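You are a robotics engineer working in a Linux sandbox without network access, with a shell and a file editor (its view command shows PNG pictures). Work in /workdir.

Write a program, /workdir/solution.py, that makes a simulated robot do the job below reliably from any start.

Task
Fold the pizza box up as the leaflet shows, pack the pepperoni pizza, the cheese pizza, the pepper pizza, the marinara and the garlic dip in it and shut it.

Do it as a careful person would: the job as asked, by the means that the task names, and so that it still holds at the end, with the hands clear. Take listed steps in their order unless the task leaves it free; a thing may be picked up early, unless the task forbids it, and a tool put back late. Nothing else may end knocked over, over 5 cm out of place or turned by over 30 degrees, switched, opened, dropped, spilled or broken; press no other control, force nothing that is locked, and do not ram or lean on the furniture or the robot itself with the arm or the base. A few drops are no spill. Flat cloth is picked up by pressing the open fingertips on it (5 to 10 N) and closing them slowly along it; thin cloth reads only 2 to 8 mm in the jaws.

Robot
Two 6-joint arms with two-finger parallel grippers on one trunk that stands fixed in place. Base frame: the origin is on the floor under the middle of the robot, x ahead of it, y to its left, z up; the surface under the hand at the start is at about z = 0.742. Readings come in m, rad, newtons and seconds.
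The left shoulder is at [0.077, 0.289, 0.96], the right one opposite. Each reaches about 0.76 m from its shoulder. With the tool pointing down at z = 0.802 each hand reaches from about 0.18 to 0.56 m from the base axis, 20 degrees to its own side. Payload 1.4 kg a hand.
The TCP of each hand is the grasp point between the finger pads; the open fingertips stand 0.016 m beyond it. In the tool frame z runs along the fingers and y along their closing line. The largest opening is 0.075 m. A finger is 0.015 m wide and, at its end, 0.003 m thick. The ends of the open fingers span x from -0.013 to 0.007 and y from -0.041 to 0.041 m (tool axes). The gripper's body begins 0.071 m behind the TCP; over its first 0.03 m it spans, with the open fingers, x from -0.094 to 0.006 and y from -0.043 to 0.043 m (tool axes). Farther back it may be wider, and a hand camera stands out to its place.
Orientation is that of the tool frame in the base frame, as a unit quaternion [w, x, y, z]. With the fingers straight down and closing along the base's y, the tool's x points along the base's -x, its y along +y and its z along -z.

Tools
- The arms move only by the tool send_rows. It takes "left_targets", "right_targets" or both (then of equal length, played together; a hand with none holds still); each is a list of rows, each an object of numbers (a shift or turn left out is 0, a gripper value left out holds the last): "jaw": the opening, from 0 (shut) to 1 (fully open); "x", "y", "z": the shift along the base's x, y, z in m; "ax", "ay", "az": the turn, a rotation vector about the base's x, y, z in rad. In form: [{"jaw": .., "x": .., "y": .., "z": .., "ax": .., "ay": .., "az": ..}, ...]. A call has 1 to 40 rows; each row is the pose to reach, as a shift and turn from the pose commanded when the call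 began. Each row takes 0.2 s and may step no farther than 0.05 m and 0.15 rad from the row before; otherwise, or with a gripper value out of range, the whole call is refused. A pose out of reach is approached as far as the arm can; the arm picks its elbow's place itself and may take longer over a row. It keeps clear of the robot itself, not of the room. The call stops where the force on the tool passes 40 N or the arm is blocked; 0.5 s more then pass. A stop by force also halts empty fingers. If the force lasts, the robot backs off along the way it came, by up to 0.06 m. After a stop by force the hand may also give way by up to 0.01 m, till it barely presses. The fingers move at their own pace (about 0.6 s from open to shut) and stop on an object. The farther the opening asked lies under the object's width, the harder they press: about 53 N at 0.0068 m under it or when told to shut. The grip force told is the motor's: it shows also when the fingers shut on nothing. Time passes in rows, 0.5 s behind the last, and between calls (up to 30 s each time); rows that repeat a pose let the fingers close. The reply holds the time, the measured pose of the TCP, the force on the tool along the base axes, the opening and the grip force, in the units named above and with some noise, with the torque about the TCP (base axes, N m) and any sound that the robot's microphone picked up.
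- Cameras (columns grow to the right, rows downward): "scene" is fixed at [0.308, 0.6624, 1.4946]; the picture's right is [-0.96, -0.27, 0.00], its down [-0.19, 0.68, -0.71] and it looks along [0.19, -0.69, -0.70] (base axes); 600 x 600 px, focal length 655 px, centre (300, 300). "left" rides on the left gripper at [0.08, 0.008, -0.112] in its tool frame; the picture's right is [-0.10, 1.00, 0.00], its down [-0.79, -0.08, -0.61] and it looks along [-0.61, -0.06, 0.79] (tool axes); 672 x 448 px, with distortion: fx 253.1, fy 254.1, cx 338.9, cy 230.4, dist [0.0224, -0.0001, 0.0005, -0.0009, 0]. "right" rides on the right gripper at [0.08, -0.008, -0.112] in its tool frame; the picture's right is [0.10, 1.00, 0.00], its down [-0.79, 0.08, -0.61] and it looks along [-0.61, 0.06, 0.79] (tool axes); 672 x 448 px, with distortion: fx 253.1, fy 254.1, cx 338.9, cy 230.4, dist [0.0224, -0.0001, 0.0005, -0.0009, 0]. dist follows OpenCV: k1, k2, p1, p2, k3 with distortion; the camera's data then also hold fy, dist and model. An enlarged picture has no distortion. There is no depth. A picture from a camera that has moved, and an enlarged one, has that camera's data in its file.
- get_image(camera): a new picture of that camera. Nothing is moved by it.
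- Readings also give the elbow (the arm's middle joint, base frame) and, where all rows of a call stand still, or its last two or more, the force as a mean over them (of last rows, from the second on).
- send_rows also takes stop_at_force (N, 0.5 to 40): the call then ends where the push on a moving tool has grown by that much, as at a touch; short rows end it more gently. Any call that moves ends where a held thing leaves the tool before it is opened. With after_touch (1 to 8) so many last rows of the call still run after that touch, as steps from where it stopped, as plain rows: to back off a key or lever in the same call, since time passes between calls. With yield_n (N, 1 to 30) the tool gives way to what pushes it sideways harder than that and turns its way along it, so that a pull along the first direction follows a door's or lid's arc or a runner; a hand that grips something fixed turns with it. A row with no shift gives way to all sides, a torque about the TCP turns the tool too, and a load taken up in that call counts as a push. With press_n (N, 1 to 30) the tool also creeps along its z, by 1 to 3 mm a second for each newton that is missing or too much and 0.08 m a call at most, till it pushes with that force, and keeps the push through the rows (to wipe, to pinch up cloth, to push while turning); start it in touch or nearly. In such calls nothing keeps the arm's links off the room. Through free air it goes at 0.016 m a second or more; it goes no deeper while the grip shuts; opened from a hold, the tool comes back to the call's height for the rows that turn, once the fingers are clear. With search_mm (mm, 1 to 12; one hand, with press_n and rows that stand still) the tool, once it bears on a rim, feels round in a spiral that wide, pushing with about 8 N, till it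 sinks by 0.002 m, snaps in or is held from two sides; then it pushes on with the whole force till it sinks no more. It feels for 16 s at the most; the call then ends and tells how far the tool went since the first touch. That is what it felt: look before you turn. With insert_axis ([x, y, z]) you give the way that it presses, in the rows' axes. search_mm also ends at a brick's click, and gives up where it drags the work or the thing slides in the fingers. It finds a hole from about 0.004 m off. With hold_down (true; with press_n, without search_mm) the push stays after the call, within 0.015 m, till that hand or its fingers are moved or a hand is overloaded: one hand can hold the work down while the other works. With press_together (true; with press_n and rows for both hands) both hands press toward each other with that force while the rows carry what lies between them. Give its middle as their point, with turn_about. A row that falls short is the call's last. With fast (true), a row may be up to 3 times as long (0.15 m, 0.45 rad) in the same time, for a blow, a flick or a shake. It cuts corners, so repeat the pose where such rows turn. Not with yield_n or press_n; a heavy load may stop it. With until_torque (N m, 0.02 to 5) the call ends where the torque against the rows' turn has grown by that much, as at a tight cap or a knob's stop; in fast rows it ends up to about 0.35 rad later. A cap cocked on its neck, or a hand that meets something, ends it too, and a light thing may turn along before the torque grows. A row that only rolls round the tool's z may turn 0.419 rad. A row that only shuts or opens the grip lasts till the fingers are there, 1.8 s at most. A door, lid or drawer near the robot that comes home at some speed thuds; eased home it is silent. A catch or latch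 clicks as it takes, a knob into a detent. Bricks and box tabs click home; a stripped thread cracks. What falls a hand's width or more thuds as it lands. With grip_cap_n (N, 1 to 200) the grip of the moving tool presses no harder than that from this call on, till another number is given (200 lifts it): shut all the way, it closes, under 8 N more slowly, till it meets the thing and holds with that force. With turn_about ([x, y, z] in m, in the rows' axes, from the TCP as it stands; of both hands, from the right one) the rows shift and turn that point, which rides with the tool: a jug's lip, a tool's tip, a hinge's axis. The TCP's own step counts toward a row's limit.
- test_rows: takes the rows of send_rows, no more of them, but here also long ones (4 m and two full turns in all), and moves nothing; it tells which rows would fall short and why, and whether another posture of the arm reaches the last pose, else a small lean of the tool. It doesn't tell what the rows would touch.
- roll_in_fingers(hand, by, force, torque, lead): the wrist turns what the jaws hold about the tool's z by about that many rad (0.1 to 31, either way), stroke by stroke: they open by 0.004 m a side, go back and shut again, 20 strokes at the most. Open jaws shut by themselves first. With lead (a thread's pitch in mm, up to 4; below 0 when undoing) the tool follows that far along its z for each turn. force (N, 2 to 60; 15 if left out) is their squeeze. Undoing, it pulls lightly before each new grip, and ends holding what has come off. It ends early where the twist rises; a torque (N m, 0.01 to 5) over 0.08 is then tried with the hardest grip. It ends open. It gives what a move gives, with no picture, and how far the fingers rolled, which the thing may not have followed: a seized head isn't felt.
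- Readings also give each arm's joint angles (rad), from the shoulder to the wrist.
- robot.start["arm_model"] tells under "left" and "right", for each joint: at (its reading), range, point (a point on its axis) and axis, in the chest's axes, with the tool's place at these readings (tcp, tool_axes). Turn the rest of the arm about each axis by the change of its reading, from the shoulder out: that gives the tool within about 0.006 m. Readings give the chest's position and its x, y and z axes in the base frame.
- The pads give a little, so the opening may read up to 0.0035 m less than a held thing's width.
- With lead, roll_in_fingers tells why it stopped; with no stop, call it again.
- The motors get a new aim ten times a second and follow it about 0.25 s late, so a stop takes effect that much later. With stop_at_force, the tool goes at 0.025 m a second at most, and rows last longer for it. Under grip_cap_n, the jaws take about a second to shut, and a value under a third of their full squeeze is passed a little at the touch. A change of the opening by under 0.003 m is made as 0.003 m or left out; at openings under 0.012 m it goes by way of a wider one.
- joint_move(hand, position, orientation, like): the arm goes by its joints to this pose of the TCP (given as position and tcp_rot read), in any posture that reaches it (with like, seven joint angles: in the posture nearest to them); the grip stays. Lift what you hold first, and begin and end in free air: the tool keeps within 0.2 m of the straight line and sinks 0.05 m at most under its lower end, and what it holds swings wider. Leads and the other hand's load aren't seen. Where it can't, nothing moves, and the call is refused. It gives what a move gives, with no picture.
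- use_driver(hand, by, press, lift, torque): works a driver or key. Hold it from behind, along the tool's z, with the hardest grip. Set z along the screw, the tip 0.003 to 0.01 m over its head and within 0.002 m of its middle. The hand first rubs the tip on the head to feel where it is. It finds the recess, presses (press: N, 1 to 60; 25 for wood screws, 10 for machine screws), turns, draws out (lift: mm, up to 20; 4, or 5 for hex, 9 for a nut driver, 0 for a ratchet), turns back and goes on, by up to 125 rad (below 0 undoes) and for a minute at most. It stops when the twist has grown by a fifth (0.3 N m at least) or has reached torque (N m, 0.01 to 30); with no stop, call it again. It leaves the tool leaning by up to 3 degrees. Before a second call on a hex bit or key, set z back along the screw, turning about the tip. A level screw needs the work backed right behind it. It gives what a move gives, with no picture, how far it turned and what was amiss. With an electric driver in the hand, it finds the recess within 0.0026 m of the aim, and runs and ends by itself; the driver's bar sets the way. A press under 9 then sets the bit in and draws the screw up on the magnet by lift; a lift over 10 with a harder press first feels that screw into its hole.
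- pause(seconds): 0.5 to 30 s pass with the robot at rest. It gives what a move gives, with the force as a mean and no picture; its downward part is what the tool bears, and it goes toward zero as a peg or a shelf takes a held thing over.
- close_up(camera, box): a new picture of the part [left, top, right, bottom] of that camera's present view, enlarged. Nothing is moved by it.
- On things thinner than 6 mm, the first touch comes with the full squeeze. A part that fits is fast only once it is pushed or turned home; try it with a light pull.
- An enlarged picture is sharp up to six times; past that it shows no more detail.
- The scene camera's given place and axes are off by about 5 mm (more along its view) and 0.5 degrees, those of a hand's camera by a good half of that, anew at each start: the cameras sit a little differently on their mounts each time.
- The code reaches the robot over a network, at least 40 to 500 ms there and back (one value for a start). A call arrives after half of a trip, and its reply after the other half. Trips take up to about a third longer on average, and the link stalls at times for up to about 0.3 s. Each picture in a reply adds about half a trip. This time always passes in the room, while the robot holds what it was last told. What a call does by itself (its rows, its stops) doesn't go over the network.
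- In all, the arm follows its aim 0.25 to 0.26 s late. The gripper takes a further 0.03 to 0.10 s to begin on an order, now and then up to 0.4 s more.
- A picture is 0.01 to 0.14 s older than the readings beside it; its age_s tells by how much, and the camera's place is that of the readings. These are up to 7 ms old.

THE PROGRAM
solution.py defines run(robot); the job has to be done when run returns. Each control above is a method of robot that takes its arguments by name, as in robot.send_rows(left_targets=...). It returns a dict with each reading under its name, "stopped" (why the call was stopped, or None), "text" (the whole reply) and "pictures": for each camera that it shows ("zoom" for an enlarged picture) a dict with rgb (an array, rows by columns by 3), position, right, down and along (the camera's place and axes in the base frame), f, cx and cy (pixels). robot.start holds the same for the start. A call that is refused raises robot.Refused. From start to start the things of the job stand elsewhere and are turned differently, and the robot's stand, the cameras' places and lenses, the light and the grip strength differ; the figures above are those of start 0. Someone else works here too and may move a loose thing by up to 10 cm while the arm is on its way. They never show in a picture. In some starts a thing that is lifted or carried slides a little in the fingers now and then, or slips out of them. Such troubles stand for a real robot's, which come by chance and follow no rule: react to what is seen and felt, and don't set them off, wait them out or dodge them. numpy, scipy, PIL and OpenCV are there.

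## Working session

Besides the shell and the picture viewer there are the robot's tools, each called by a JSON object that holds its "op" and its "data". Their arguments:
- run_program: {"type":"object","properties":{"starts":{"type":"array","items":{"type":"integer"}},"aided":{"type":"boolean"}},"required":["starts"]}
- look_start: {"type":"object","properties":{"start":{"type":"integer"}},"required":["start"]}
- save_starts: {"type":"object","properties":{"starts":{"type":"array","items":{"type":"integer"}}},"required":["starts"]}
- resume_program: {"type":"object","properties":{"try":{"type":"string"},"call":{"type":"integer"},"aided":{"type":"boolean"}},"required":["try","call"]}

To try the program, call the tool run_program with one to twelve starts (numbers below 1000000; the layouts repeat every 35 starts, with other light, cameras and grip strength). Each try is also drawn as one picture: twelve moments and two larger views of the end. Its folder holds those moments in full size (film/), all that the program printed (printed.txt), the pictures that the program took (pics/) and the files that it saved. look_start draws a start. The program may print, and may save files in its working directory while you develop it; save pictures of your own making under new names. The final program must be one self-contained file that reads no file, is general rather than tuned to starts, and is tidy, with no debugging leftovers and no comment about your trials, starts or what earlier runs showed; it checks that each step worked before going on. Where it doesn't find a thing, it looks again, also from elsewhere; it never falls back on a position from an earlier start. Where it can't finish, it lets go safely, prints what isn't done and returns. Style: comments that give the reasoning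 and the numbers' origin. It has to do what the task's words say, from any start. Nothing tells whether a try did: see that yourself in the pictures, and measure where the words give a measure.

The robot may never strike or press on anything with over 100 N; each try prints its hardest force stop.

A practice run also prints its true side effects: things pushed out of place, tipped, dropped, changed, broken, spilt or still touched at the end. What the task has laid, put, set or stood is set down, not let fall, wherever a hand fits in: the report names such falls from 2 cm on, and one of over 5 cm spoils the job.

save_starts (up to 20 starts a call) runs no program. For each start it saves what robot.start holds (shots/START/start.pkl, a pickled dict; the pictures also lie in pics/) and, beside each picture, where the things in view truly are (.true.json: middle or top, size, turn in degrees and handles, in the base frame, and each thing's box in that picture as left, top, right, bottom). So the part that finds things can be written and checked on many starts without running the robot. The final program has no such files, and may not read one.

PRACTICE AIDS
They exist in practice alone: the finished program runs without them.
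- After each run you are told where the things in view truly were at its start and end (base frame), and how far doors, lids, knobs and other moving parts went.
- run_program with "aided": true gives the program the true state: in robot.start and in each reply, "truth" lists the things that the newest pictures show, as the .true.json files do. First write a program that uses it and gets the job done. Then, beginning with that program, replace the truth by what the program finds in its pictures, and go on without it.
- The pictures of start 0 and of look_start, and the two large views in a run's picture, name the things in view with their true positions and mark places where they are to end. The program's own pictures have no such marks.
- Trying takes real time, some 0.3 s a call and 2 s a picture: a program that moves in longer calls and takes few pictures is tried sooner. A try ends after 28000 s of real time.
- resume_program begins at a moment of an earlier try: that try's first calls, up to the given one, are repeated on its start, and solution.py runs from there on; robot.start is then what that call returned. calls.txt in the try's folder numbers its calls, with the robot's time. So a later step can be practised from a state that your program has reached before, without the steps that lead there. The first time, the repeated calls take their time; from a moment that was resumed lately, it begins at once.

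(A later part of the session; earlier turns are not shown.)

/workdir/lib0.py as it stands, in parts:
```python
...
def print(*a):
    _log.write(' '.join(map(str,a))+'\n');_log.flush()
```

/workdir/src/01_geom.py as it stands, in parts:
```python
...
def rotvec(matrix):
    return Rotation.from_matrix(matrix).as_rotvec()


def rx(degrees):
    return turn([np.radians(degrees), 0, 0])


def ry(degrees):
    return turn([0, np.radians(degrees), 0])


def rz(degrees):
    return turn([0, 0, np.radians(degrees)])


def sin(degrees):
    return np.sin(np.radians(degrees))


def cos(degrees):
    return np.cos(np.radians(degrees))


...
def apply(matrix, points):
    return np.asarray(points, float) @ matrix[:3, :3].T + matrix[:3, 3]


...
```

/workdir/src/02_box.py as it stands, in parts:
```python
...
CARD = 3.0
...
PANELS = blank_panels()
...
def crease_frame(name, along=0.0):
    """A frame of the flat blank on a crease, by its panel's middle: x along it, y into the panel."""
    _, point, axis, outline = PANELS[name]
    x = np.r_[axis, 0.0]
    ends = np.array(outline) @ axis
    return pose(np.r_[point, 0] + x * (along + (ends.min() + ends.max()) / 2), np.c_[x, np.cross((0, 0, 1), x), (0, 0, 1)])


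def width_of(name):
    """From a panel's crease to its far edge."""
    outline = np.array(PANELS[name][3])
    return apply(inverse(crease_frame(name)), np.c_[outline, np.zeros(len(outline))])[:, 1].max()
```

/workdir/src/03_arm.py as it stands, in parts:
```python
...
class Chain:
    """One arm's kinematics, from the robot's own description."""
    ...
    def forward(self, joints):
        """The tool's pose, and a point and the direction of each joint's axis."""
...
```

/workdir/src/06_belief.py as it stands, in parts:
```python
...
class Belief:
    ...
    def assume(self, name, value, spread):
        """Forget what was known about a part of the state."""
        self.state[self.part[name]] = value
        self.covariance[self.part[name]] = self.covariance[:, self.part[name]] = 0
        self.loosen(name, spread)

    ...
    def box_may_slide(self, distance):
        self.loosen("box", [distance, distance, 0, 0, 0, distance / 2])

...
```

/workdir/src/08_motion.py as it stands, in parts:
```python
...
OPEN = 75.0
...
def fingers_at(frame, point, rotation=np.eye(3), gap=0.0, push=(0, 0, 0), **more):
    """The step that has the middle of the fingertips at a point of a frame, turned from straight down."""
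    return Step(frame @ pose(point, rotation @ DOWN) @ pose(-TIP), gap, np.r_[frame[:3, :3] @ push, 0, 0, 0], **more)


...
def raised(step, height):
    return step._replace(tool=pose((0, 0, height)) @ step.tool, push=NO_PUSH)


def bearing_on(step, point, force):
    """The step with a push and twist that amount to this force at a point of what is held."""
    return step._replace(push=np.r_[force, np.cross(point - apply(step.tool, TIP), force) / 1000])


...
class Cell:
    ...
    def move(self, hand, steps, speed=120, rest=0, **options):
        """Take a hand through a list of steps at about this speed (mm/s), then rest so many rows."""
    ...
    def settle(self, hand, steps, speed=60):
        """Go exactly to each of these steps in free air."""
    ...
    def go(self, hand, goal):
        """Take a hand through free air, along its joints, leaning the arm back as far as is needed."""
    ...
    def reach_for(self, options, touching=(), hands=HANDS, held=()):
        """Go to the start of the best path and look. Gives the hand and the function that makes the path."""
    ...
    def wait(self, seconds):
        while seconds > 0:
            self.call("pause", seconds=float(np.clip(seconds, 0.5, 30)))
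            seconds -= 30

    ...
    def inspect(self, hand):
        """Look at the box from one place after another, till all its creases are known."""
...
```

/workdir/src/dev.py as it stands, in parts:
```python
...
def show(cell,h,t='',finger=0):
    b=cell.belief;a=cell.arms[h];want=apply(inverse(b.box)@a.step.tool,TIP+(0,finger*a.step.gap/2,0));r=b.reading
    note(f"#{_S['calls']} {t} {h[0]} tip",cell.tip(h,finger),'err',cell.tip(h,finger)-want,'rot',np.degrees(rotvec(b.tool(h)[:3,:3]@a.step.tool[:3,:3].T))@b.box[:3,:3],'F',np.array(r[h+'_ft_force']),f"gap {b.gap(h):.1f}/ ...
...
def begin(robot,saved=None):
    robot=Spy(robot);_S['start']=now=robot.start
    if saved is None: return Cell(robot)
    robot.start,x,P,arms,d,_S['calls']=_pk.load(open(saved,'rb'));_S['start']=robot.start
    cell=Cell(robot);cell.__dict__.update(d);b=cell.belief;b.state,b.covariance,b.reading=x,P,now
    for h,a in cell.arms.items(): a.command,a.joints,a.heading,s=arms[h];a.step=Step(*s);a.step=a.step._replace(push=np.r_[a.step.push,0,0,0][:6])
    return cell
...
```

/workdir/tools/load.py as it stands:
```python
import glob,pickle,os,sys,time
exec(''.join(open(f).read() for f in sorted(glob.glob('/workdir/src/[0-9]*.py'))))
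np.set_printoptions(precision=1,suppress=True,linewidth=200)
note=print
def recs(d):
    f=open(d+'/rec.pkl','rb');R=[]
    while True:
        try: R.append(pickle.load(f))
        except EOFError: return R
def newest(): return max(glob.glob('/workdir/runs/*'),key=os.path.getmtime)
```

```bash
cd /workdir && cp runs/055_start10/mark_near.pkl m.pkl && cat > exp0.py <<'E'
def pp(belief,name,tilt,along,lean,flip,dip=5.5,at=30,H=0,force=24,squeeze=True,under=4,dip2=None,**k):
    frame, width = belief.box @ crease_frame(name, along), width_of(name)
    gap, spare = OPEN - 1, 5
    pin = np.array([0, spare + width - gap, CARD / 2 + 5.5 * sin(abs(lean))])
    def step(angle, span, push,at=0,H=0,**more):
        step = fingers_at(frame, pin + rx(angle) @ (0, span / 2, 0), rx(angle) @ ry(lean) @ rz(flip), span,**more)
        return bearing_on(step, apply(frame, pin + rx(angle)@(0, at, 0)), frame[:3,:3]@(0, -H, -push))
    span=lambda angle: -pin[1] * cos(angle) + np.sqrt(width ** 2 - (pin[1] * sin(angle)) ** 2)
    down = step(-dip, gap, 0)
    lift = [step(angle, span(angle), force,0,H,squeeze=squeeze)._replace(gap=span(angle) - under) for angle in np.linspace(0, tilt, 4)]
    free = step(tilt, gap, 0)
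    return [raised(down, 25), raised(down, 8)], [down, step(-dip, gap, force,at)], [step(-dip,span(0),force,at,H,squeeze=squeeze)._replace(gap=span(0)-under)],lift, [free, raised(free, 25)]
def pr(cell,name,cap=13,rest=3,speed=100,tilt=40,split=True,**k):
    belief=cell.belief;note('PRISE',name,cap,rest,speed,k)
    hand, make = cell.reach_for([(0,partial(pp,belief,name,tilt,0,0,f,**k)) for f in (0,180)], touching=(name, PANELS[name][0]),hands=['right'])
    near, down, catch,lift, leave = make();f=1-make.args[5]//90
    cell.settle(hand, near[1:])
    cell.move(hand, down, speed=50, grip_cap_n=cap);show(cell,hand,'down',-f)
    if split:
        cell.move(hand, catch, rest=rest);show(cell,hand,'catch',-f)
        cell.move(hand, lift, speed=speed)
    else: cell.move(hand, catch*(rest+1)+lift, speed=speed)
    show(cell,hand,'lifted',-f)
    for t in (.5,1,2): cell.wait(t);show(cell,hand,'wait',-f)
    cell.move(hand, leave, speed=80)
    belief.box_may_slide(5);belief.assume(name, 20, 10);cell.inspect(hand)
_note=note
def note(*a):
    if a[0]!='   settle' and a[0]!='chose': _note(*a)
E
cat exp0.py > exp.py; cat >> exp.py <<'E'
@guarded
def run(robot):
    cell=begin(robot,'/workdir/m.pkl');b=cell.belief
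    b.locked={"front","top","inner","left","right","left front ear","right front ear"}
    pr(cell,'lip',dip=5,at=28,H=4,force=28)
    pr(cell,'left flap',dip=5.5,at=34)
    pr(cell,'right flap',dip=5,at=25,H=4,force=28,cap=18,split=False)
E
./mk
```

```text
(no output)
```

{"op": "resume_program", "data": {"try": "055_start10", "call": 324, "aided": true}}

```text
start 10: the program ran to its end; ended at 955 s after 6 calls; force stops 0; side effects: pz box lid is still touched; picture: runs/056_start10/film.png
truly, at the start (base frame, m): pizza box middle [0.381, -0.158, 0.737], turned -94.0 degrees; pepperoni pizza middle [0.582, 0.08, 0.753], turned -96.0 degrees; pizza box inside top [0.383, -0.158, 0.738], turned -94.0 degrees; cheese pizza middle [0.509, 0.088, 0.753], turned -94.0 degrees; pepper pizza middle [0.435, 0.096, 0.753], turned -97.0 degrees; marinara middle [0.368, 0.144, 0.754], turned -96.0 degrees; garlic dip middle [0.359, 0.065, 0.754], turned -96.0 degrees; orange t-shirt middle [0.399, 0.347, 0.762], its own corners (two of the hem, then the upper outer ends) [[0.416, 0.289, 0.741], [0.373, 0.32, 0.737], [0.434, 0.352, 0.736], [0.254, 0.362, 0.742]], the middle of its top edge [0.366, 0.391, 0.737], 20% lying open; pizza box left front ear middle [0.286, -0.036, 0.737], turned to -0.0 degrees (shut 90.0, open 0.0); pizza box wall top middle [0.252, -0.15, 0.737], turned to -0.0 degrees (shut 90.0, open 0.0); pizza box front wall middle [0.28, -0.152, 0.737], turned to -0.0 degrees (shut 90.0, open 0.0); pizza box inner wall middle [0.225, -0.148, 0.737], turned to 0.0 degrees (shut 90.0, open 0.0); wooden serving board middle [0.468, 0.093, 0.739], turned -96.0 degrees; pizza box left side middle [0.388, -0.042, 0.737], turned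 to 0.0 degrees (shut 90.0, open 0.0); pizza box right front ear middle [0.271, -0.268, 0.737], turned to -0.0 degrees (shut 90.0, open 0.0); yo-yo middle [0.592, 0.209, 0.751], turned -96.0 degrees
truly, at the end (base frame, m): pizza box middle [0.239, -0.153, 0.737], turned -93.0 degrees; pepperoni pizza middle [0.582, 0.08, 0.753], turned -96.0 degrees; pizza box inside top [0.24, -0.153, 0.738], turned -93.0 degrees; cheese pizza middle [0.509, 0.088, 0.753], turned -94.0 degrees; pepper pizza middle [0.435, 0.096, 0.753], turned -97.0 degrees; marinara middle [0.368, 0.144, 0.754], turned -96.0 degrees; garlic dip middle [0.359, 0.065, 0.754], turned -96.0 degrees; pizza box lid flap middle [0.526, -0.167, 0.742], turned to 14.0 degrees (shut 90.0, open 0.0); pizza box lid middle [0.436, -0.163, 0.737], turned to -0.0 degrees (shut 90.0, open 0.0); pizza box right lid wing middle [0.433, -0.268, 0.737], turned to 0.2 degrees (shut 90.0, open 0.0); pizza box left lid wing middle [0.444, -0.057, 0.737], turned to 0.5 degrees (shut 90.0, open 0.0); pizza box back wall middle [0.34, -0.158, 0.737], turned to -0.0 degrees (shut 90.0, open 0.0); orange t-shirt middle [0.399, 0.347, 0.762], its own corners (two of the hem, then the upper outer ends) [[0.416, 0.289, 0.741], [0.373, 0.32, 0.737], [0.434, 0.352, 0.736], [0.254, 0.362, 0.742]], the middle of its top edge [0.366, 0.391, 0.737], 20% lying open; pizza box right back ear middle [0.315, -0.222, 0.762], turned to 75.9 degrees (shut 90.0, open 0.0); pizza box left back ear middle [0.319, -0.092, 0.762], turned to 81.7 degrees (shut 90.0, open 0.0); wooden serving board middle [0.468, 0.093, 0.739], turned -96.0 degrees
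truly, parts that move: pizza box left front ear turns from 90 (shut) to 0 (open) degrees: -0 at the start, -0 to -0 on the way, -0 at the end; pizza box wall top turns from 90 (shut) to 0 (open) degrees: -0 at the start, -0 to 82.1 on the way, 82.1 at the end; pizza box front wall turns from 90 (shut) to 0 (open) degrees: -0 at the start, -0 to -0 on the way, -0 at the end; pizza box inner wall turns from 90 (shut) to 0 (open) degrees: 0 at the start, 0 to 0 on the way, 0 at the end; pizza box left side turns from 90 (shut) to 0 (open) degrees: 0 at the start, 0 to 88.7 on the way, 88.7 at the end; pizza box right front ear turns from 90 (shut) to 0 (open) degrees: -0 at the start, -0 to 89.6 on the way, 89.6 at the end; pizza box right back ear turns from 90 (shut) to 0 (open) degrees: 75.9 at the start, 75.9 to 75.9 on the way, 75.9 at the end; pizza box left back ear turns from 90 (shut) to 0 (open) degrees: 81.7 at the start, 81.7 to 81.7 on the way, 81.7 at the end
```

```bash
cd /workdir && ./last
```

```text
runs/056_start10
PRISE lip 13 3 100 {'dip': 5, 'at': 28, 'H': 4, 'force': 28}
  look 326_right q=0.92 E dbox=[-2.5  0.8  0.1  0.5] T lbe=82 rbe=76 box=(252 -152 737 y-3 t0)
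#328 down r tip [240.1  -2.3  -3.4] err [-3.9 -2.3 -4.9] rot [-0.6  1.  -0.3] F [-3.7  0.  27.3] gap 74.0/0 
#329 catch r tip [257.1  -2.2  -4.7] err [11.1 -2.2 -6. ] rot [-0.4 -1.1 -0.2] F [ 3.9  1.2 24.3] gap 51.7/10 T box=(254 -152 737 y-3 t0)
  TEXT stopped in row 10 (right hand): the arm was blocked (hand on something outside); the commanded pose is now the measured one
Traceback (most recent call last):
  File "solution.py", line 1701, in run
    try: f(robot)
         ~^^^^^^^
  File "solution.py", line 1752, in run
    pr(cell,'lip',dip=5,at=28,H=4,force=28)
    ~~^^^^^^^^^^^^^^^^^^^^^^^^^^^^^^^^^^^^^
  File "solution.py", line 1739, in pr
    cell.move(hand, lift, speed=speed)
    ~~~~~~~~~^^^^^^^^^^^^^^^^^^^^^^^^^
  File "solution.py", line 1031, in move
    raise Trouble(reply["stopped"])
<run_path>.Trouble: stopped in row 10 (right hand): the arm was blocked (hand on something outside); the commanded pose is now the measured one

0
```

```bash
cd /workdir && cat exp0.py > exp.py; cat >> exp.py <<'E'
@guarded
def run(robot):
    cell=begin(robot,'/workdir/m.pkl');b=cell.belief
    b.locked={"front","top","inner","left","right","left front ear","right front ear"}
    pr(cell,'lip',dip=6,at=20,H=0,force=21,cap=9)
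    pr(cell,'left flap',dip=5.5,at=34)
    pr(cell,'right flap',dip=5,at=20,H=2,force=26,cap=9)
    st=fingers_at(b.box,(180,0,1.5));cell.go('right',raised(st,30));cell.settle('right',[raised(st,5)])
    for H in (0,4,8,12,16):
        cell.move('right',[fingers_at(b.box,(180,0,1.5),push=(0,H,-20))])
        for t in (0,.5,2):
            cell.wait(t);show(cell,'right',f'H {H}')
E
./mk
```

```text
(no output)
```

{"op": "resume_program", "data": {"try": "055_start10", "call": 324, "aided": true}}

```text
start 10: the program ran to its end; ended at 1052 s after 57 calls; force stops 0; side effects: pz box lid is still touched; picture: runs/057_start10/film.png
truly, at the start (base frame, m): pizza box middle [0.381, -0.158, 0.737], turned -94.0 degrees; pepperoni pizza middle [0.582, 0.08, 0.753], turned -96.0 degrees; pizza box inside top [0.383, -0.158, 0.738], turned -94.0 degrees; cheese pizza middle [0.509, 0.088, 0.753], turned -94.0 degrees; pepper pizza middle [0.435, 0.096, 0.753], turned -97.0 degrees; marinara middle [0.368, 0.144, 0.754], turned -96.0 degrees; garlic dip middle [0.359, 0.065, 0.754], turned -96.0 degrees; orange t-shirt middle [0.399, 0.347, 0.762], its own corners (two of the hem, then the upper outer ends) [[0.416, 0.289, 0.741], [0.373, 0.32, 0.737], [0.434, 0.352, 0.736], [0.254, 0.362, 0.742]], the middle of its top edge [0.366, 0.391, 0.737], 20% lying open; pizza box left front ear middle [0.286, -0.036, 0.737], turned to -0.0 degrees (shut 90.0, open 0.0); pizza box wall top middle [0.252, -0.15, 0.737], turned to -0.0 degrees (shut 90.0, open 0.0); pizza box front wall middle [0.28, -0.152, 0.737], turned to -0.0 degrees (shut 90.0, open 0.0); pizza box inner wall middle [0.225, -0.148, 0.737], turned to 0.0 degrees (shut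 90.0, open 0.0); wooden serving board middle [0.468, 0.093, 0.739], turned -96.0 degrees; pizza box left side middle [0.388, -0.042, 0.737], turned to 0.0 degrees (shut 90.0, open 0.0); pizza box right front ear middle [0.271, -0.268, 0.737], turned to -0.0 degrees (shut 90.0, open 0.0); yo-yo middle [0.592, 0.209, 0.751], turned -96.0 degrees
truly, at the end (base frame, m): pizza box middle [0.241, -0.12, 0.737], turned -91.0 degrees; pepperoni pizza middle [0.582, 0.08, 0.753], turned -96.0 degrees; cheese pizza middle [0.509, 0.088, 0.753], turned -94.0 degrees; pepper pizza middle [0.435, 0.096, 0.753], turned -97.0 degrees; marinara middle [0.368, 0.144, 0.754], turned -96.0 degrees; garlic dip middle [0.359, 0.065, 0.754], turned -96.0 degrees; pizza box lid middle [0.439, -0.123, 0.737], turned to 0.0 degrees (shut 90.0, open 0.0); pizza box back wall middle [0.343, -0.121, 0.737], turned to -0.0 degrees (shut 90.0, open 0.0); pizza box left lid wing middle [0.443, -0.019, 0.745], turned to 25.7 degrees (shut 90.0, open 0.0); pizza box lid flap middle [0.53, -0.124, 0.739], turned to 7.1 degrees (shut 90.0, open 0.0); pizza box right lid wing middle [0.44, -0.229, 0.737], turned to 0.6 degrees (shut 90.0, open 0.0); pizza box left back ear middle [0.319, -0.056, 0.762], turned to 81.6 degrees (shut 90.0, open 0.0); pizza box right back ear middle [0.32, -0.186, 0.762], turned to 75.8 degrees (shut 90.0, open 0.0); orange t-shirt middle [0.399, 0.347, 0.762], its own corners (two of the hem, then the upper outer ends) [[0.416, 0.289, 0.741], [0.373, 0.32, 0.737], [0.434, 0.352, 0.736], [0.254, 0.362, 0.742]], the middle of its top edge [0.366, 0.391, 0.737], 20% lying open; pizza box left side middle [0.243, -0.028, 0.761], turned to 88.8 degrees (shut 90.0, open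 0.0); pizza box right side middle [0.24, -0.212, 0.761], turned to 89.0 degrees (shut 90.0, open 0.0)
truly, parts that move: pizza box left front ear turns from 90 (shut) to 0 (open) degrees: -0 at the start, -0 to -0 on the way, -0 at the end; pizza box wall top turns from 90 (shut) to 0 (open) degrees: -0 at the start, -0 to -0 on the way, -0 at the end; pizza box front wall turns from 90 (shut) to 0 (open) degrees: -0 at the start, -0 to -0 on the way, -0 at the end; pizza box inner wall turns from 90 (shut) to 0 (open) degrees: 0 at the start, 0 to 0 on the way, 0 at the end; pizza box left side turns from 90 (shut) to 0 (open) degrees: 0 at the start, 0 to 88.8 on the way, 88.8 at the end; pizza box right front ear turns from 90 (shut) to 0 (open) degrees: -0 at the start, -0 to -0 on the way, -0 at the end; pizza box left back ear turns from 90 (shut) to 0 (open) degrees: 81.7 at the start, 81.6 to 81.7 on the way, 81.6 at the end; pizza box right back ear turns from 90 (shut) to 0 (open) degrees: 75.9 at the start, 75.8 to 75.9 on the way, 75.8 at the end
```

```bash
cd /workdir && ./last
```

```text
runs/057_start10
PRISE lip 9 3 100 {'dip': 6, 'at': 20, 'H': 0, 'force': 21}
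  look 326_right q=0.91 E dbox=[-2.8  0.7  0.1  0.5] T lbe=82 rbe=76 box=(252 -152 737 y-3 t0)
#328 down r tip [244.2  -1.1   2.6] err [ 0.2 -1.1  1.1] rot [-0.5  0.2 -0.3] F [-5.4 -0.7 22.5] gap 74.0/0 
#329 catch r tip [266.9   0.   -1.9] err [20.9  0.  -3.2] rot [-0.5 -2.6 -0.2] F [-0.9 -0.8 18.1] gap 45.9/12 T box=(254 -152 737 y-3 t0)
#330 lifted r tip [245.7  -5.9  -4.3] err [ 0.1 -5.9 -7.1] rot [-1.7  3.7  0.1] F [ 5.1  0.8 12.8] gap 15.1/0 T lip=7 box=(240 -153 737 y-3 t0)
#331 wait r tip [244.5  -7.   -4.8] err [-1.1 -7.  -7.6] rot [-2.4  5.2  0.7] F [ 3.   1.6 11.3] gap 0.0/18 T box=(239 -154 737 y-3 t0)
#332 wait r tip [244.5  -7.   -4.8] err [-1.1 -7.  -7.6] rot [-2.4  5.2  0.7] F [ 4.5  0.7 11.8] gap 0.0/18 
#333 wait r tip [244.5  -7.   -4.8] err [-1.1 -7.  -7.6] rot [-2.4  5.2  0.7] F [ 3.   1.  12.2] gap 0.0/18 
  look 336_right q=0.93  T L=89 R=89 box=(236 -153 737 y-3 t0)
PRISE left flap 13 3 100 {'dip': 5.5, 'at': 34}
#344 down r tip [199.9  61.7  -0.1] err [ 0.1  2.  -1.6] rot [ 1.4  0.4 -0.7] F [-0.6 -2.6 23. ] gap 73.8/0 
#345 catch r tip [200.4  72.4  -1.6] err [ 0.6 10.7 -2.9] rot [ 2.6  0.2 -0.6] F [ 0.   0.9 20.2] gap 59.5/11 T box=(237 -151 737 y-3 t0)
#346 lifted r tip [200.   74.6  -1. ] err [ 0.2 13.4 -3.8] rot [ 0.3 -1.   0. ] F [ 1.   7.2 17. ] gap 41.8/6 T lf=51 box=(235 -154 737 y-4 t0)
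#347 wait r tip [200.1  76.4  -0.3] err [ 0.3 15.1 -3.1] rot [ 0.3 -1.2  0.2] F [ 1.2  3.7 18.1] gap 36.6/8 T lf=45 box=(234 -158 737 y-5 t0)
#348 wait r tip [200.1  76.4  -0.3] err [ 0.3 15.1 -3.1] rot [ 0.3 -1.2  0.2] F [ 1.3  4.2 18.6] gap 36.6/8 
#349 wait r tip [200.1  76.4  -0.3] err [ 0.3 15.1 -3.1] rot [ 0.3 -1.2  0.2] F [ 1.9  4.2 19.1] gap 36.6/8 
  look 352_right q=0.88 E lf=21(26) T lf=26 box=(230 -162 737 y-5 t0)
PRISE right flap 9 3 100 {'dip': 5, 'at': 20, 'H': 2, 'force': 26}
#356 down r tip [199.1 -61.6  -0.8] err [-0.7 -1.9 -2.3] rot [-2.2  0.2 -0.5] F [ 0.8  5.1 26. ] gap 73.1/0 
#357 catch r tip [199.5 -64.8  -1.9] err [-0.3 -3.1 -3.2] rot [-2.7  0.  -0.3] F [ 0.2 -2.2 26.7] gap 65.3/7 T box=(230 -164 737 y-5 t0)
#358 lifted r tip [200.8 -61.9  -1.3] err [ 1.1 -0.6 -4.1] rot [ 3.2 -0.8 -1.6] F [-1.3 -1.4 22.7] gap 24.0/0 
#359 wait r tip [200.9 -62.2  -1.6] err [ 1.1 -1.  -4.4] rot [ 4.7 -1.5 -2.2] F [-1.  -0.2 20.2] gap 0.0/17 T box=(231 -164 737 y-5 t0)
#360 wait r tip [201.  -62.1  -1.5] err [ 1.2 -0.9 -4.3] rot [ 4.7 -1.5 -2.2] F [-0.3 -0.4 20.8] gap 0.0/16 
#361 wait r tip [201.  -62.1  -1.5] err [ 1.2 -0.9 -4.3] rot [ 4.7 -1.5 -2.2] F [-0.8 -1.2 20.2] gap 0.0/17 
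#367 H 0 r tip [178.7  -1.4  -0.7] err [-1.3 -1.4 -2.2] rot [-0.3  0.3 -0.3] F [ 1.2  1.1 18.3] gap 0.0/11 
#368 H 0 r tip [178.5  -1.4  -0.8] err [-1.5 -1.4 -2.3] rot [-0.3  0.4 -0.3] F [ 0.6  0.4 18.8] gap 0.0/10 
#369 H 0 r tip [178.5  -1.4  -0.8] err [-1.5 -1.4 -2.3] rot [-0.3  0.4 -0.3] F [ 0.9  0.7 18.7] gap 0.0/11 
#370 H 4 r tip [177.5   2.5  -0.8] err [-2.5  2.5 -2.3] rot [ 0.4  0.3 -0. ] F [ 1.  -3.9 20.6] gap 0.0/11 
#371 H 4 r tip [177.6   2.4  -0.7] err [-2.4  2.4 -2.2] rot [ 0.3  0.3 -0. ] F [ 0.2 -3.8 18.9] gap 0.0/10 
#372 H 4 r tip [177.5   2.4  -0.7] err [-2.5  2.4 -2.2] rot [ 0.3  0.3 -0. ] F [ 0.5 -2.8 21.2] gap 0.0/11 
#373 H 8 r tip [177.7   4.1  -0.7] err [-2.3  4.1 -2.2] rot [ 1.   0.4 -0.2] F [-1.  -6.9 19. ] gap 0.0/11 T box=(231 -163 737 y-5 t0)
#374 H 8 r tip [177.7   4.1  -0.7] err [-2.3  4.1 -2.2] rot [ 1.   0.4 -0.2] F [-0.4 -5.7 18.7] gap 0.0/11 
#375 H 8 r tip [177.7   4.1  -0.7] err [-2.3  4.1 -2.2] rot [ 1.   0.4 -0.2] F [-1.2 -6.  18.2] gap 0.0/12 
#376 H 12 r tip [179.  21.   0.] err [-1.  21.  -1.5] rot [ 5.1  0.5 -1. ] F [-2.4 -7.8 16.7] gap 0.0/11 T box=(233 -152 737 y-4 t0)
#377 H 12 r tip [179.3  28.5  -0.1] err [-0.7 28.5 -1.6] rot [ 6.9  0.5 -1. ] F [-1.2 -7.2 16.5] gap 0.0/11 T box=(234 -146 737 y-4 t0)
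#378 H 12 r tip [179.3  28.5  -0.1] err [-0.7 28.5 -1.6] rot [ 6.9  0.5 -1. ] F [-1.4 -6.6 17.8] gap 0.0/11 
#379 H 16 r tip [185.1  64.7   0.7] err [ 5.1 64.7 -0.8] rot [14.5 -0.8 -0.5] F [-1.  -4.9 13.8] gap 0.0/11 T box=(241 -122 737 y-1 t0)
#380 H 16 r tip [185.2  66.8   0.5] err [ 5.2 66.8 -1. ] rot [15.1 -0.7 -0.5] F [-1.7 -5.6 12.6] gap 0.0/11 T box=(241 -120 737 y-1 t0)
#381 H 16 r tip [185.2  66.9   0.5] err [ 5.2 66.9 -1. ] rot [15.1 -0.7 -0.5] F [-2.4 -5.8 13. ] gap 0.0/11 
0
```

```bash
cd /workdir; python3 - <<'E'
exec(open('tools/load.py').read())
st=pickle.load(open('shots/10/start.pkl','rb'));ch=Chain(st,'right')
for n in (54,55,56,57):
    for r in pickle.load(open(f'runs/0{n}_start10/lags.pkl','rb')):
        if r[0]=='right' and r[8]=='send_rows':
            A,B=ch.forward(r[3])[0],ch.forward(r[5])[0];d=np.linalg.norm(A[:3,3]-B[:3,3])
            if d>85: print(n,r[1],'%.0f %.0f'%(d,np.degrees(np.linalg.norm(rotvec(A[:3,:3]@B[:3,:3].T)))),np.degrees(r[3]-r[5]),np.degrees(r[5]))
print(np.degrees(ch.limits).T)
E
```

```text
54 334 96 11 [-0.1  7.8  4.  -2.1  5.8  0.3] [ 11.4  63.1  61.9  57.6  91.1 104.2]
54 335 93 13 [ 0.2  6.8  3.9  1.4  5.5 -0.1] [ 11.4  60.   68.   52.9  91.  104.8]
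54 336 227 45 [ 0.6  7.9  4.7 30.3 -0.2 -5.8] [ 17.9  39.7 136.3 -45.1 105.6 105.4]
55 329 87 9 [-0.2  7.2  3.8 -3.6  5.6  0.5] [ 11.3  62.4  62.9  56.6  90.8 103.3]
55 330 178 32 [ 0.4  6.2  5.8 19.   1.5 -4.2] [ 17.   37.5 129.2 -26.6 103.1 105. ]
55 340 95 14 [-0.5  6.3  4.1 -0.6 11.3 -3.5] [13.5 51.1 93.3 22.  53.  20.7]
56 328 112 13 [-0.2  9.2  5.  -3.1  6.7  0.6] [ 11.2  64.3  60.4  60.   90.4 104. ]
56 329 128 20 [ 0.5  8.9  5.6  5.1  5.4 -0.3] [ 11.2  63.2  62.2  57.3  90.7 103.9]
56 330 234 46 [ 0.8  7.8  6.2 29.9  0.7 -6. ] [ 16.8  36.8 129.3 -24.9 102.3 105.5]
57 328 89 9 [-0.2  7.3  4.3 -4.2  5.1  0.6] [ 11.1  65.   57.7  62.3  90.2 103.9]
57 330 141 26 [ 0.2  4.3  4.4 16.4  0.7 -3.7] [ 16.9  37.6 128.6 -22.4 103.6 105.1]
57 346 103 17 [-1.3  6.1  3.1  4.4 12.9 -5.6] [15.  49.1 97.9 15.8 53.5 23.6]
[[-148.  -88.    2.  -88.    2. -118.]
 [ 173.  118.  175.   88.  178.  118.]]
```

```bash
cd /workdir && sed -i 's/lift = \[step(angle, span(angle), force,0,H,squeeze/lift = [step(angle, span(angle), force-k.get("less",0)*angle\/tilt,0,H*(1-.3*angle\/tilt),squeeze/; s/for t in (.5,1,2): cell.wait/for t in (1,): cell.wait/' exp0.py && cat exp0.py > exp.py; cat >> exp.py <<'E'
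@guarded
def run(robot):
    cell=begin(robot,'/workdir/m.pkl');b=cell.belief
    b.locked={"front","top","inner","left","right","left front ear","right front ear"}
    pr(cell,'lip',dip=3.6,at=10,H=9,force=27,less=7,cap=18,tilt=35)
    pr(cell,'left flap',dip=4,at=12,H=8,force=27,cap=18)
    pr(cell,'right flap',dip=4.5,at=15,H=9,force=29,cap=22,squeeze=False,under=12)
E
./mk
```

```text
(no output)
```

{"op": "resume_program", "data": {"try": "055_start10", "call": 324, "aided": true}}

```text
start 10: the program ran to its end; ended at 955 s after 6 calls; force stops 0; side effects: none; picture: runs/058_start10/film.png
truly, at the start (base frame, m): pizza box middle [0.381, -0.158, 0.737], turned -94.0 degrees; pepperoni pizza middle [0.582, 0.08, 0.753], turned -96.0 degrees; pizza box inside top [0.383, -0.158, 0.738], turned -94.0 degrees; cheese pizza middle [0.509, 0.088, 0.753], turned -94.0 degrees; pepper pizza middle [0.435, 0.096, 0.753], turned -97.0 degrees; marinara middle [0.368, 0.144, 0.754], turned -96.0 degrees; garlic dip middle [0.359, 0.065, 0.754], turned -96.0 degrees; orange t-shirt middle [0.399, 0.347, 0.762], its own corners (two of the hem, then the upper outer ends) [[0.416, 0.289, 0.741], [0.373, 0.32, 0.737], [0.434, 0.352, 0.736], [0.254, 0.362, 0.742]], the middle of its top edge [0.366, 0.391, 0.737], 20% lying open; pizza box left front ear middle [0.286, -0.036, 0.737], turned to -0.0 degrees (shut 90.0, open 0.0); pizza box wall top middle [0.252, -0.15, 0.737], turned to -0.0 degrees (shut 90.0, open 0.0); pizza box front wall middle [0.28, -0.152, 0.737], turned to -0.0 degrees (shut 90.0, open 0.0); pizza box inner wall middle [0.225, -0.148, 0.737], turned to 0.0 degrees (shut 90.0, open 0.0); wooden serving board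 middle [0.468, 0.093, 0.739], turned -96.0 degrees; pizza box left side middle [0.388, -0.042, 0.737], turned to 0.0 degrees (shut 90.0, open 0.0); pizza box right front ear middle [0.271, -0.268, 0.737], turned to -0.0 degrees (shut 90.0, open 0.0); yo-yo middle [0.592, 0.209, 0.751], turned -96.0 degrees
truly, at the end (base frame, m): pizza box middle [0.227, -0.152, 0.737], turned -93.0 degrees; pepperoni pizza middle [0.582, 0.08, 0.753], turned -96.0 degrees; pizza box inside top [0.229, -0.152, 0.738], turned -93.0 degrees; cheese pizza middle [0.509, 0.088, 0.753], turned -94.0 degrees; pepper pizza middle [0.435, 0.096, 0.753], turned -97.0 degrees; marinara middle [0.368, 0.144, 0.754], turned -96.0 degrees; garlic dip middle [0.359, 0.065, 0.754], turned -96.0 degrees; pizza box lid flap middle [0.514, -0.166, 0.743], turned to 18.4 degrees (shut 90.0, open 0.0); pizza box lid middle [0.424, -0.162, 0.737], turned to 0.0 degrees (shut 90.0, open 0.0); pizza box right lid wing middle [0.422, -0.267, 0.737], turned to 0.2 degrees (shut 90.0, open 0.0); pizza box left lid wing middle [0.432, -0.056, 0.737], turned to 0.5 degrees (shut 90.0, open 0.0); pizza box back wall middle [0.328, -0.157, 0.737], turned to -0.0 degrees (shut 90.0, open 0.0); orange t-shirt middle [0.399, 0.347, 0.762], its own corners (two of the hem, then the upper outer ends) [[0.416, 0.289, 0.741], [0.373, 0.32, 0.737], [0.434, 0.352, 0.736], [0.254, 0.362, 0.742]], the middle of its top edge [0.366, 0.391, 0.737], 20% lying open; pizza box right back ear middle [0.303, -0.221, 0.762], turned to 75.8 degrees (shut 90.0, open 0.0); pizza box left back ear middle [0.307, -0.091, 0.762], turned to 81.6 degrees (shut 90.0, open 0.0); wooden serving board middle [0.468, 0.093, 0.739], turned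 -96.0 degrees
truly, parts that move: pizza box left front ear turns from 90 (shut) to 0 (open) degrees: -0 at the start, -0 to -0 on the way, -0 at the end; pizza box wall top turns from 90 (shut) to 0 (open) degrees: -0 at the start, -0 to -0 on the way, -0 at the end; pizza box front wall turns from 90 (shut) to 0 (open) degrees: -0 at the start, -0 to -0 on the way, -0 at the end; pizza box inner wall turns from 90 (shut) to 0 (open) degrees: 0 at the start, 0 to 0 on the way, 0 at the end; pizza box left side turns from 90 (shut) to 0 (open) degrees: 0 at the start, 0 to 88.7 on the way, 88.7 at the end; pizza box right front ear turns from 90 (shut) to 0 (open) degrees: -0 at the start, -0 to -0 on the way, -0 at the end; pizza box left back ear turns from 90 (shut) to 0 (open) degrees: 81.7 at the start, 81.6 to 81.7 on the way, 81.6 at the end; pizza box right back ear turns from 90 (shut) to 0 (open) degrees: 75.9 at the start, 75.8 to 75.9 on the way, 75.8 at the end
```

```bash
cd /workdir && ./last
```

```text
runs/058_start10
PRISE lip 18 3 100 {'dip': 3.6, 'at': 10, 'H': 9, 'force': 27, 'less': 7}
  look 326_right q=0.86 E dbox=[-2.8  0.8  0.1  0.5] T lbe=82 rbe=76 box=(252 -152 737 y-3 t0)
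#328 down r tip [241.6  -2.6  -1.9] err [-2.4 -2.6 -3.4] rot [-0.7  0.5 -0.2] F [-5.5 -1.2 26.9] gap 74.0/0 
#329 catch r tip [246.8  -0.4  -4.5] err [ 0.8 -0.4 -5.8] rot [-0.6  0.2  0.5] F [ 6.2  0.8 24.7] gap 59.2/6 T box=(253 -152 737 y-3 t0)
  TEXT stopped in row 10 (right hand): the arm was blocked (hand on something outside); the commanded pose is now the measured one
Traceback (most recent call last):
  File "solution.py", line 1701, in run
    try: f(robot)
         ~^^^^^^^
  File "solution.py", line 1752, in run
    pr(cell,'lip',dip=3.6,at=10,H=9,force=27,less=7,cap=18,tilt=35)
    ~~^^^^^^^^^^^^^^^^^^^^^^^^^^^^^^^^^^^^^^^^^^^^^^^^^^^^^^^^^^^^^
  File "solution.py", line 1739, in pr
    cell.move(hand, lift, speed=speed)
    ~~~~~~~~~^^^^^^^^^^^^^^^^^^^^^^^^^
  File "solution.py", line 1031, in move
    raise Trouble(reply["stopped"])
<run_path>.Trouble: stopped in row 10 (right hand): the arm was blocked (hand on something outside); the commanded pose is now the measured one

0
```

```bash
cd /workdir && sed -i 's/H\*(1-.3\*angle\/tilt)/np.interp(angle,(0,tilt),k["Hs"])/; s/^        cell.move(hand, lift, speed=speed)/        try: cell.move(hand, lift, speed=speed)\n        except Trouble: pass/' exp0.py && cat exp0.py > exp.py; cat >> exp.py <<'E'
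@guarded
def run(robot):
    cell=begin(robot,'/workdir/m.pkl');b=cell.belief
    b.locked={"front","top","inner","left","right","left front ear","right front ear"}
    pr(cell,'lip',dip=3.6,at=10,H=9,Hs=(6,0),force=27,less=5,cap=18,tilt=35)
    pr(cell,'left flap',dip=4,at=12,H=8,Hs=(6,2),force=27,cap=18)
    pr(cell,'right flap',dip=4.5,at=15,H=9,Hs=(7,2),force=29,cap=22,squeeze=False,under=12)
E
./mk
```

```text
(no output)
```

{"op": "resume_program", "data": {"try": "055_start10", "call": 324, "aided": true}}

```text
start 10: the program ran to its end; ended at 1009 s after 30 calls; force stops 0; side effects: none; picture: runs/059_start10/film.png
truly, at the start (base frame, m): pizza box middle [0.381, -0.158, 0.737], turned -94.0 degrees; pepperoni pizza middle [0.582, 0.08, 0.753], turned -96.0 degrees; pizza box inside top [0.383, -0.158, 0.738], turned -94.0 degrees; cheese pizza middle [0.509, 0.088, 0.753], turned -94.0 degrees; pepper pizza middle [0.435, 0.096, 0.753], turned -97.0 degrees; marinara middle [0.368, 0.144, 0.754], turned -96.0 degrees; garlic dip middle [0.359, 0.065, 0.754], turned -96.0 degrees; orange t-shirt middle [0.399, 0.347, 0.762], its own corners (two of the hem, then the upper outer ends) [[0.416, 0.289, 0.741], [0.373, 0.32, 0.737], [0.434, 0.352, 0.736], [0.254, 0.362, 0.742]], the middle of its top edge [0.366, 0.391, 0.737], 20% lying open; pizza box left front ear middle [0.286, -0.036, 0.737], turned to -0.0 degrees (shut 90.0, open 0.0); pizza box wall top middle [0.252, -0.15, 0.737], turned to -0.0 degrees (shut 90.0, open 0.0); pizza box front wall middle [0.28, -0.152, 0.737], turned to -0.0 degrees (shut 90.0, open 0.0); pizza box inner wall middle [0.225, -0.148, 0.737], turned to 0.0 degrees (shut 90.0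, open 0.0); wooden serving board middle [0.468, 0.093, 0.739], turned -96.0 degrees; pizza box left side middle [0.388, -0.042, 0.737], turned to 0.0 degrees (shut 90.0, open 0.0); pizza box right front ear middle [0.271, -0.268, 0.737], turned to -0.0 degrees (shut 90.0, open 0.0); yo-yo middle [0.592, 0.209, 0.751], turned -96.0 degrees
truly, at the end (base frame, m): pizza box middle [0.228, -0.159, 0.737], turned -97.0 degrees; pepperoni pizza middle [0.582, 0.08, 0.753], turned -96.0 degrees; pizza box inside top [0.23, -0.159, 0.738], turned -97.0 degrees; cheese pizza middle [0.509, 0.088, 0.753], turned -94.0 degrees; pepper pizza middle [0.435, 0.096, 0.753], turned -97.0 degrees; marinara middle [0.368, 0.144, 0.754], turned -96.0 degrees; garlic dip middle [0.359, 0.065, 0.754], turned -96.0 degrees; pizza box right back ear middle [0.3, -0.233, 0.762], turned to 75.5 degrees (shut 90.0, open 0.0); pizza box left back ear middle [0.312, -0.104, 0.762], turned to 81.4 degrees (shut 90.0, open 0.0); pizza box back wall middle [0.329, -0.171, 0.737], turned to -0.0 degrees (shut 90.0, open 0.0); orange t-shirt middle [0.399, 0.347, 0.762], its own corners (two of the hem, then the upper outer ends) [[0.416, 0.289, 0.741], [0.373, 0.32, 0.737], [0.434, 0.352, 0.736], [0.254, 0.362, 0.742]], the middle of its top edge [0.366, 0.391, 0.737], 20% lying open; pizza box lid middle [0.424, -0.182, 0.737], turned to 0.0 degrees (shut 90.0, open 0.0); pizza box right side middle [0.217, -0.25, 0.761], turned to 89.0 degrees (shut 90.0, open 0.0); pizza box right lid wing middle [0.415, -0.285, 0.746], turned to 30.5 degrees (shut 90.0, open 0.0); pizza box left side middle [0.239, -0.068, 0.761], turned to 88.7 degrees (shut 90.0, open 0.0); pizza box left lid wing middle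 [0.439, -0.081, 0.747], turned to 32.2 degrees (shut 90.0, open 0.0)
truly, parts that move: pizza box left front ear turns from 90 (shut) to 0 (open) degrees: -0 at the start, -0 to -0 on the way, -0 at the end; pizza box wall top turns from 90 (shut) to 0 (open) degrees: -0 at the start, -0 to 82.1 on the way, 82.1 at the end; pizza box front wall turns from 90 (shut) to 0 (open) degrees: -0 at the start, -0 to -0 on the way, -0 at the end; pizza box inner wall turns from 90 (shut) to 0 (open) degrees: 0 at the start, 0 to 0 on the way, 0 at the end; pizza box left side turns from 90 (shut) to 0 (open) degrees: 0 at the start, 0 to 88.7 on the way, 88.7 at the end; pizza box right front ear turns from 90 (shut) to 0 (open) degrees: -0 at the start, -0 to -0 on the way, -0 at the end; pizza box left back ear turns from 90 (shut) to 0 (open) degrees: 81.7 at the start, 81.4 to 81.7 on the way, 81.4 at the end; pizza box right back ear turns from 90 (shut) to 0 (open) degrees: 75.9 at the start, 75.5 to 75.9 on the way, 75.5 at the end
```

```bash
cd /workdir && ./last
```

```text
runs/059_start10
PRISE lip 18 3 100 {'dip': 3.6, 'at': 10, 'H': 9, 'Hs': (6, 0), 'force': 27, 'less': 5}
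  look 326_right q=0.92 E dbox=[-2.8  0.7  0.1  0.5] T lbe=82 rbe=76 box=(252 -152 737 y-3 t0)
#328 down r tip [241.4  -2.5  -2.9] err [-2.6 -2.5 -4.4] rot [-0.7  0.2  0. ] F [-5.  -0.8 26.9] gap 74.0/0 
#329 catch r tip [245.6  -0.2  -4.7] err [-0.4 -0.2 -6.1] rot [-0.5  0.1  0.5] F [ 7.1  0.4 25. ] gap 60.0/14 T box=(253 -152 737 y-3 t0)
#330 lifted r tip [245.7  -2.3  -4.1] err [ 0.1 -2.3 -6.7] rot [-0.8  1.4  0.3] F [ 5.9  0.9 14.1] gap 45.9/3 T lip=47 box=(246 -151 737 y-3 t0)
#331 wait r tip [246.2  -5.7  -4.1] err [ 0.6 -5.7 -6.7] rot [-1.7  3.4  0.3] F [ 4.1  2.  13. ] gap 14.9/0 T lbe=81 lip=22 box=(239 -151 737 y-3 t0)
  look 334_right q=0.92  T L=89 R=89 box=(235 -150 737 y-4 t0)
PRISE left flap 18 3 100 {'dip': 4, 'at': 12, 'H': 8, 'Hs': (6, 2), 'force': 27}
#338 down r tip [195.5  62.   -2.9] err [-4.3  2.3 -4.4] rot [ 1.9  1.5 -0.7] F [-2.5 -2.5 27.2] gap 73.8/0 
#339 catch r tip [195.5  58.2  -3.5] err [-4.3 -3.5 -4.8] rot [ 1.2  1.6 -0.7] F [ 2.1  9.3 23.9] gap 67.8/15 T box=(235 -149 737 y-3 t0)
#340 lifted r tip [193.3  61.7  -2.8] err [-6.4  0.5 -5.6] rot [-0.5  0.9 -0.1] F [ 1.7  5.  23.8] gap 48.8/8 T lf=64 box=(234 -151 737 y-4 t0)
#341 wait r tip [194.1  67.1  -2.7] err [-5.7  5.9 -5.5] rot [-0.3  0.3  0.2] F [ 1.6  5.6 22.5] gap 37.2/16 T lf=47 box=(230 -157 737 y-6 t0)
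  look 344_right q=0.90 E lf=25(32) T lf=32 top=82 box=(229 -158 737 y-7 t0)
PRISE right flap 22 3 100 {'dip': 4.5, 'at': 15, 'H': 9, 'Hs': (7, 2), 'force': 29, 'squeeze': False, 'under': 12}
#348 down r tip [196.2 -63.6  -3.7] err [-3.6 -3.9 -5.2] rot [-2.8  0.5 -0.2] F [ 1.1  4.9 29.7] gap 73.6/0 
#349 catch r tip [197.4 -61.2  -1.7] err [-2.3  4.5 -2.7] rot [-2.   0.3  0. ] F [-2.  -8.9 30.5] gap 66.0/21 T box=(229 -160 737 y-7 t0)
#350 lifted r tip [198.8 -68.7  -1.8] err [-0.9 -4.4 -7.2] rot [-0.7 -0.1 -0.7] F [-1.2 -4.8 24.2] gap 47.5/8 T rf=61
#351 wait r tip [198.8 -69.2  -2. ] err [-0.9 -4.9 -7.4] rot [-0.8 -0.1 -0.6] F [ 0.6 -4.9 25.9] gap 47.5/8 
  look 354_right q=0.91  T rf=30 box=(228 -159 737 y-7 t0)
0
```

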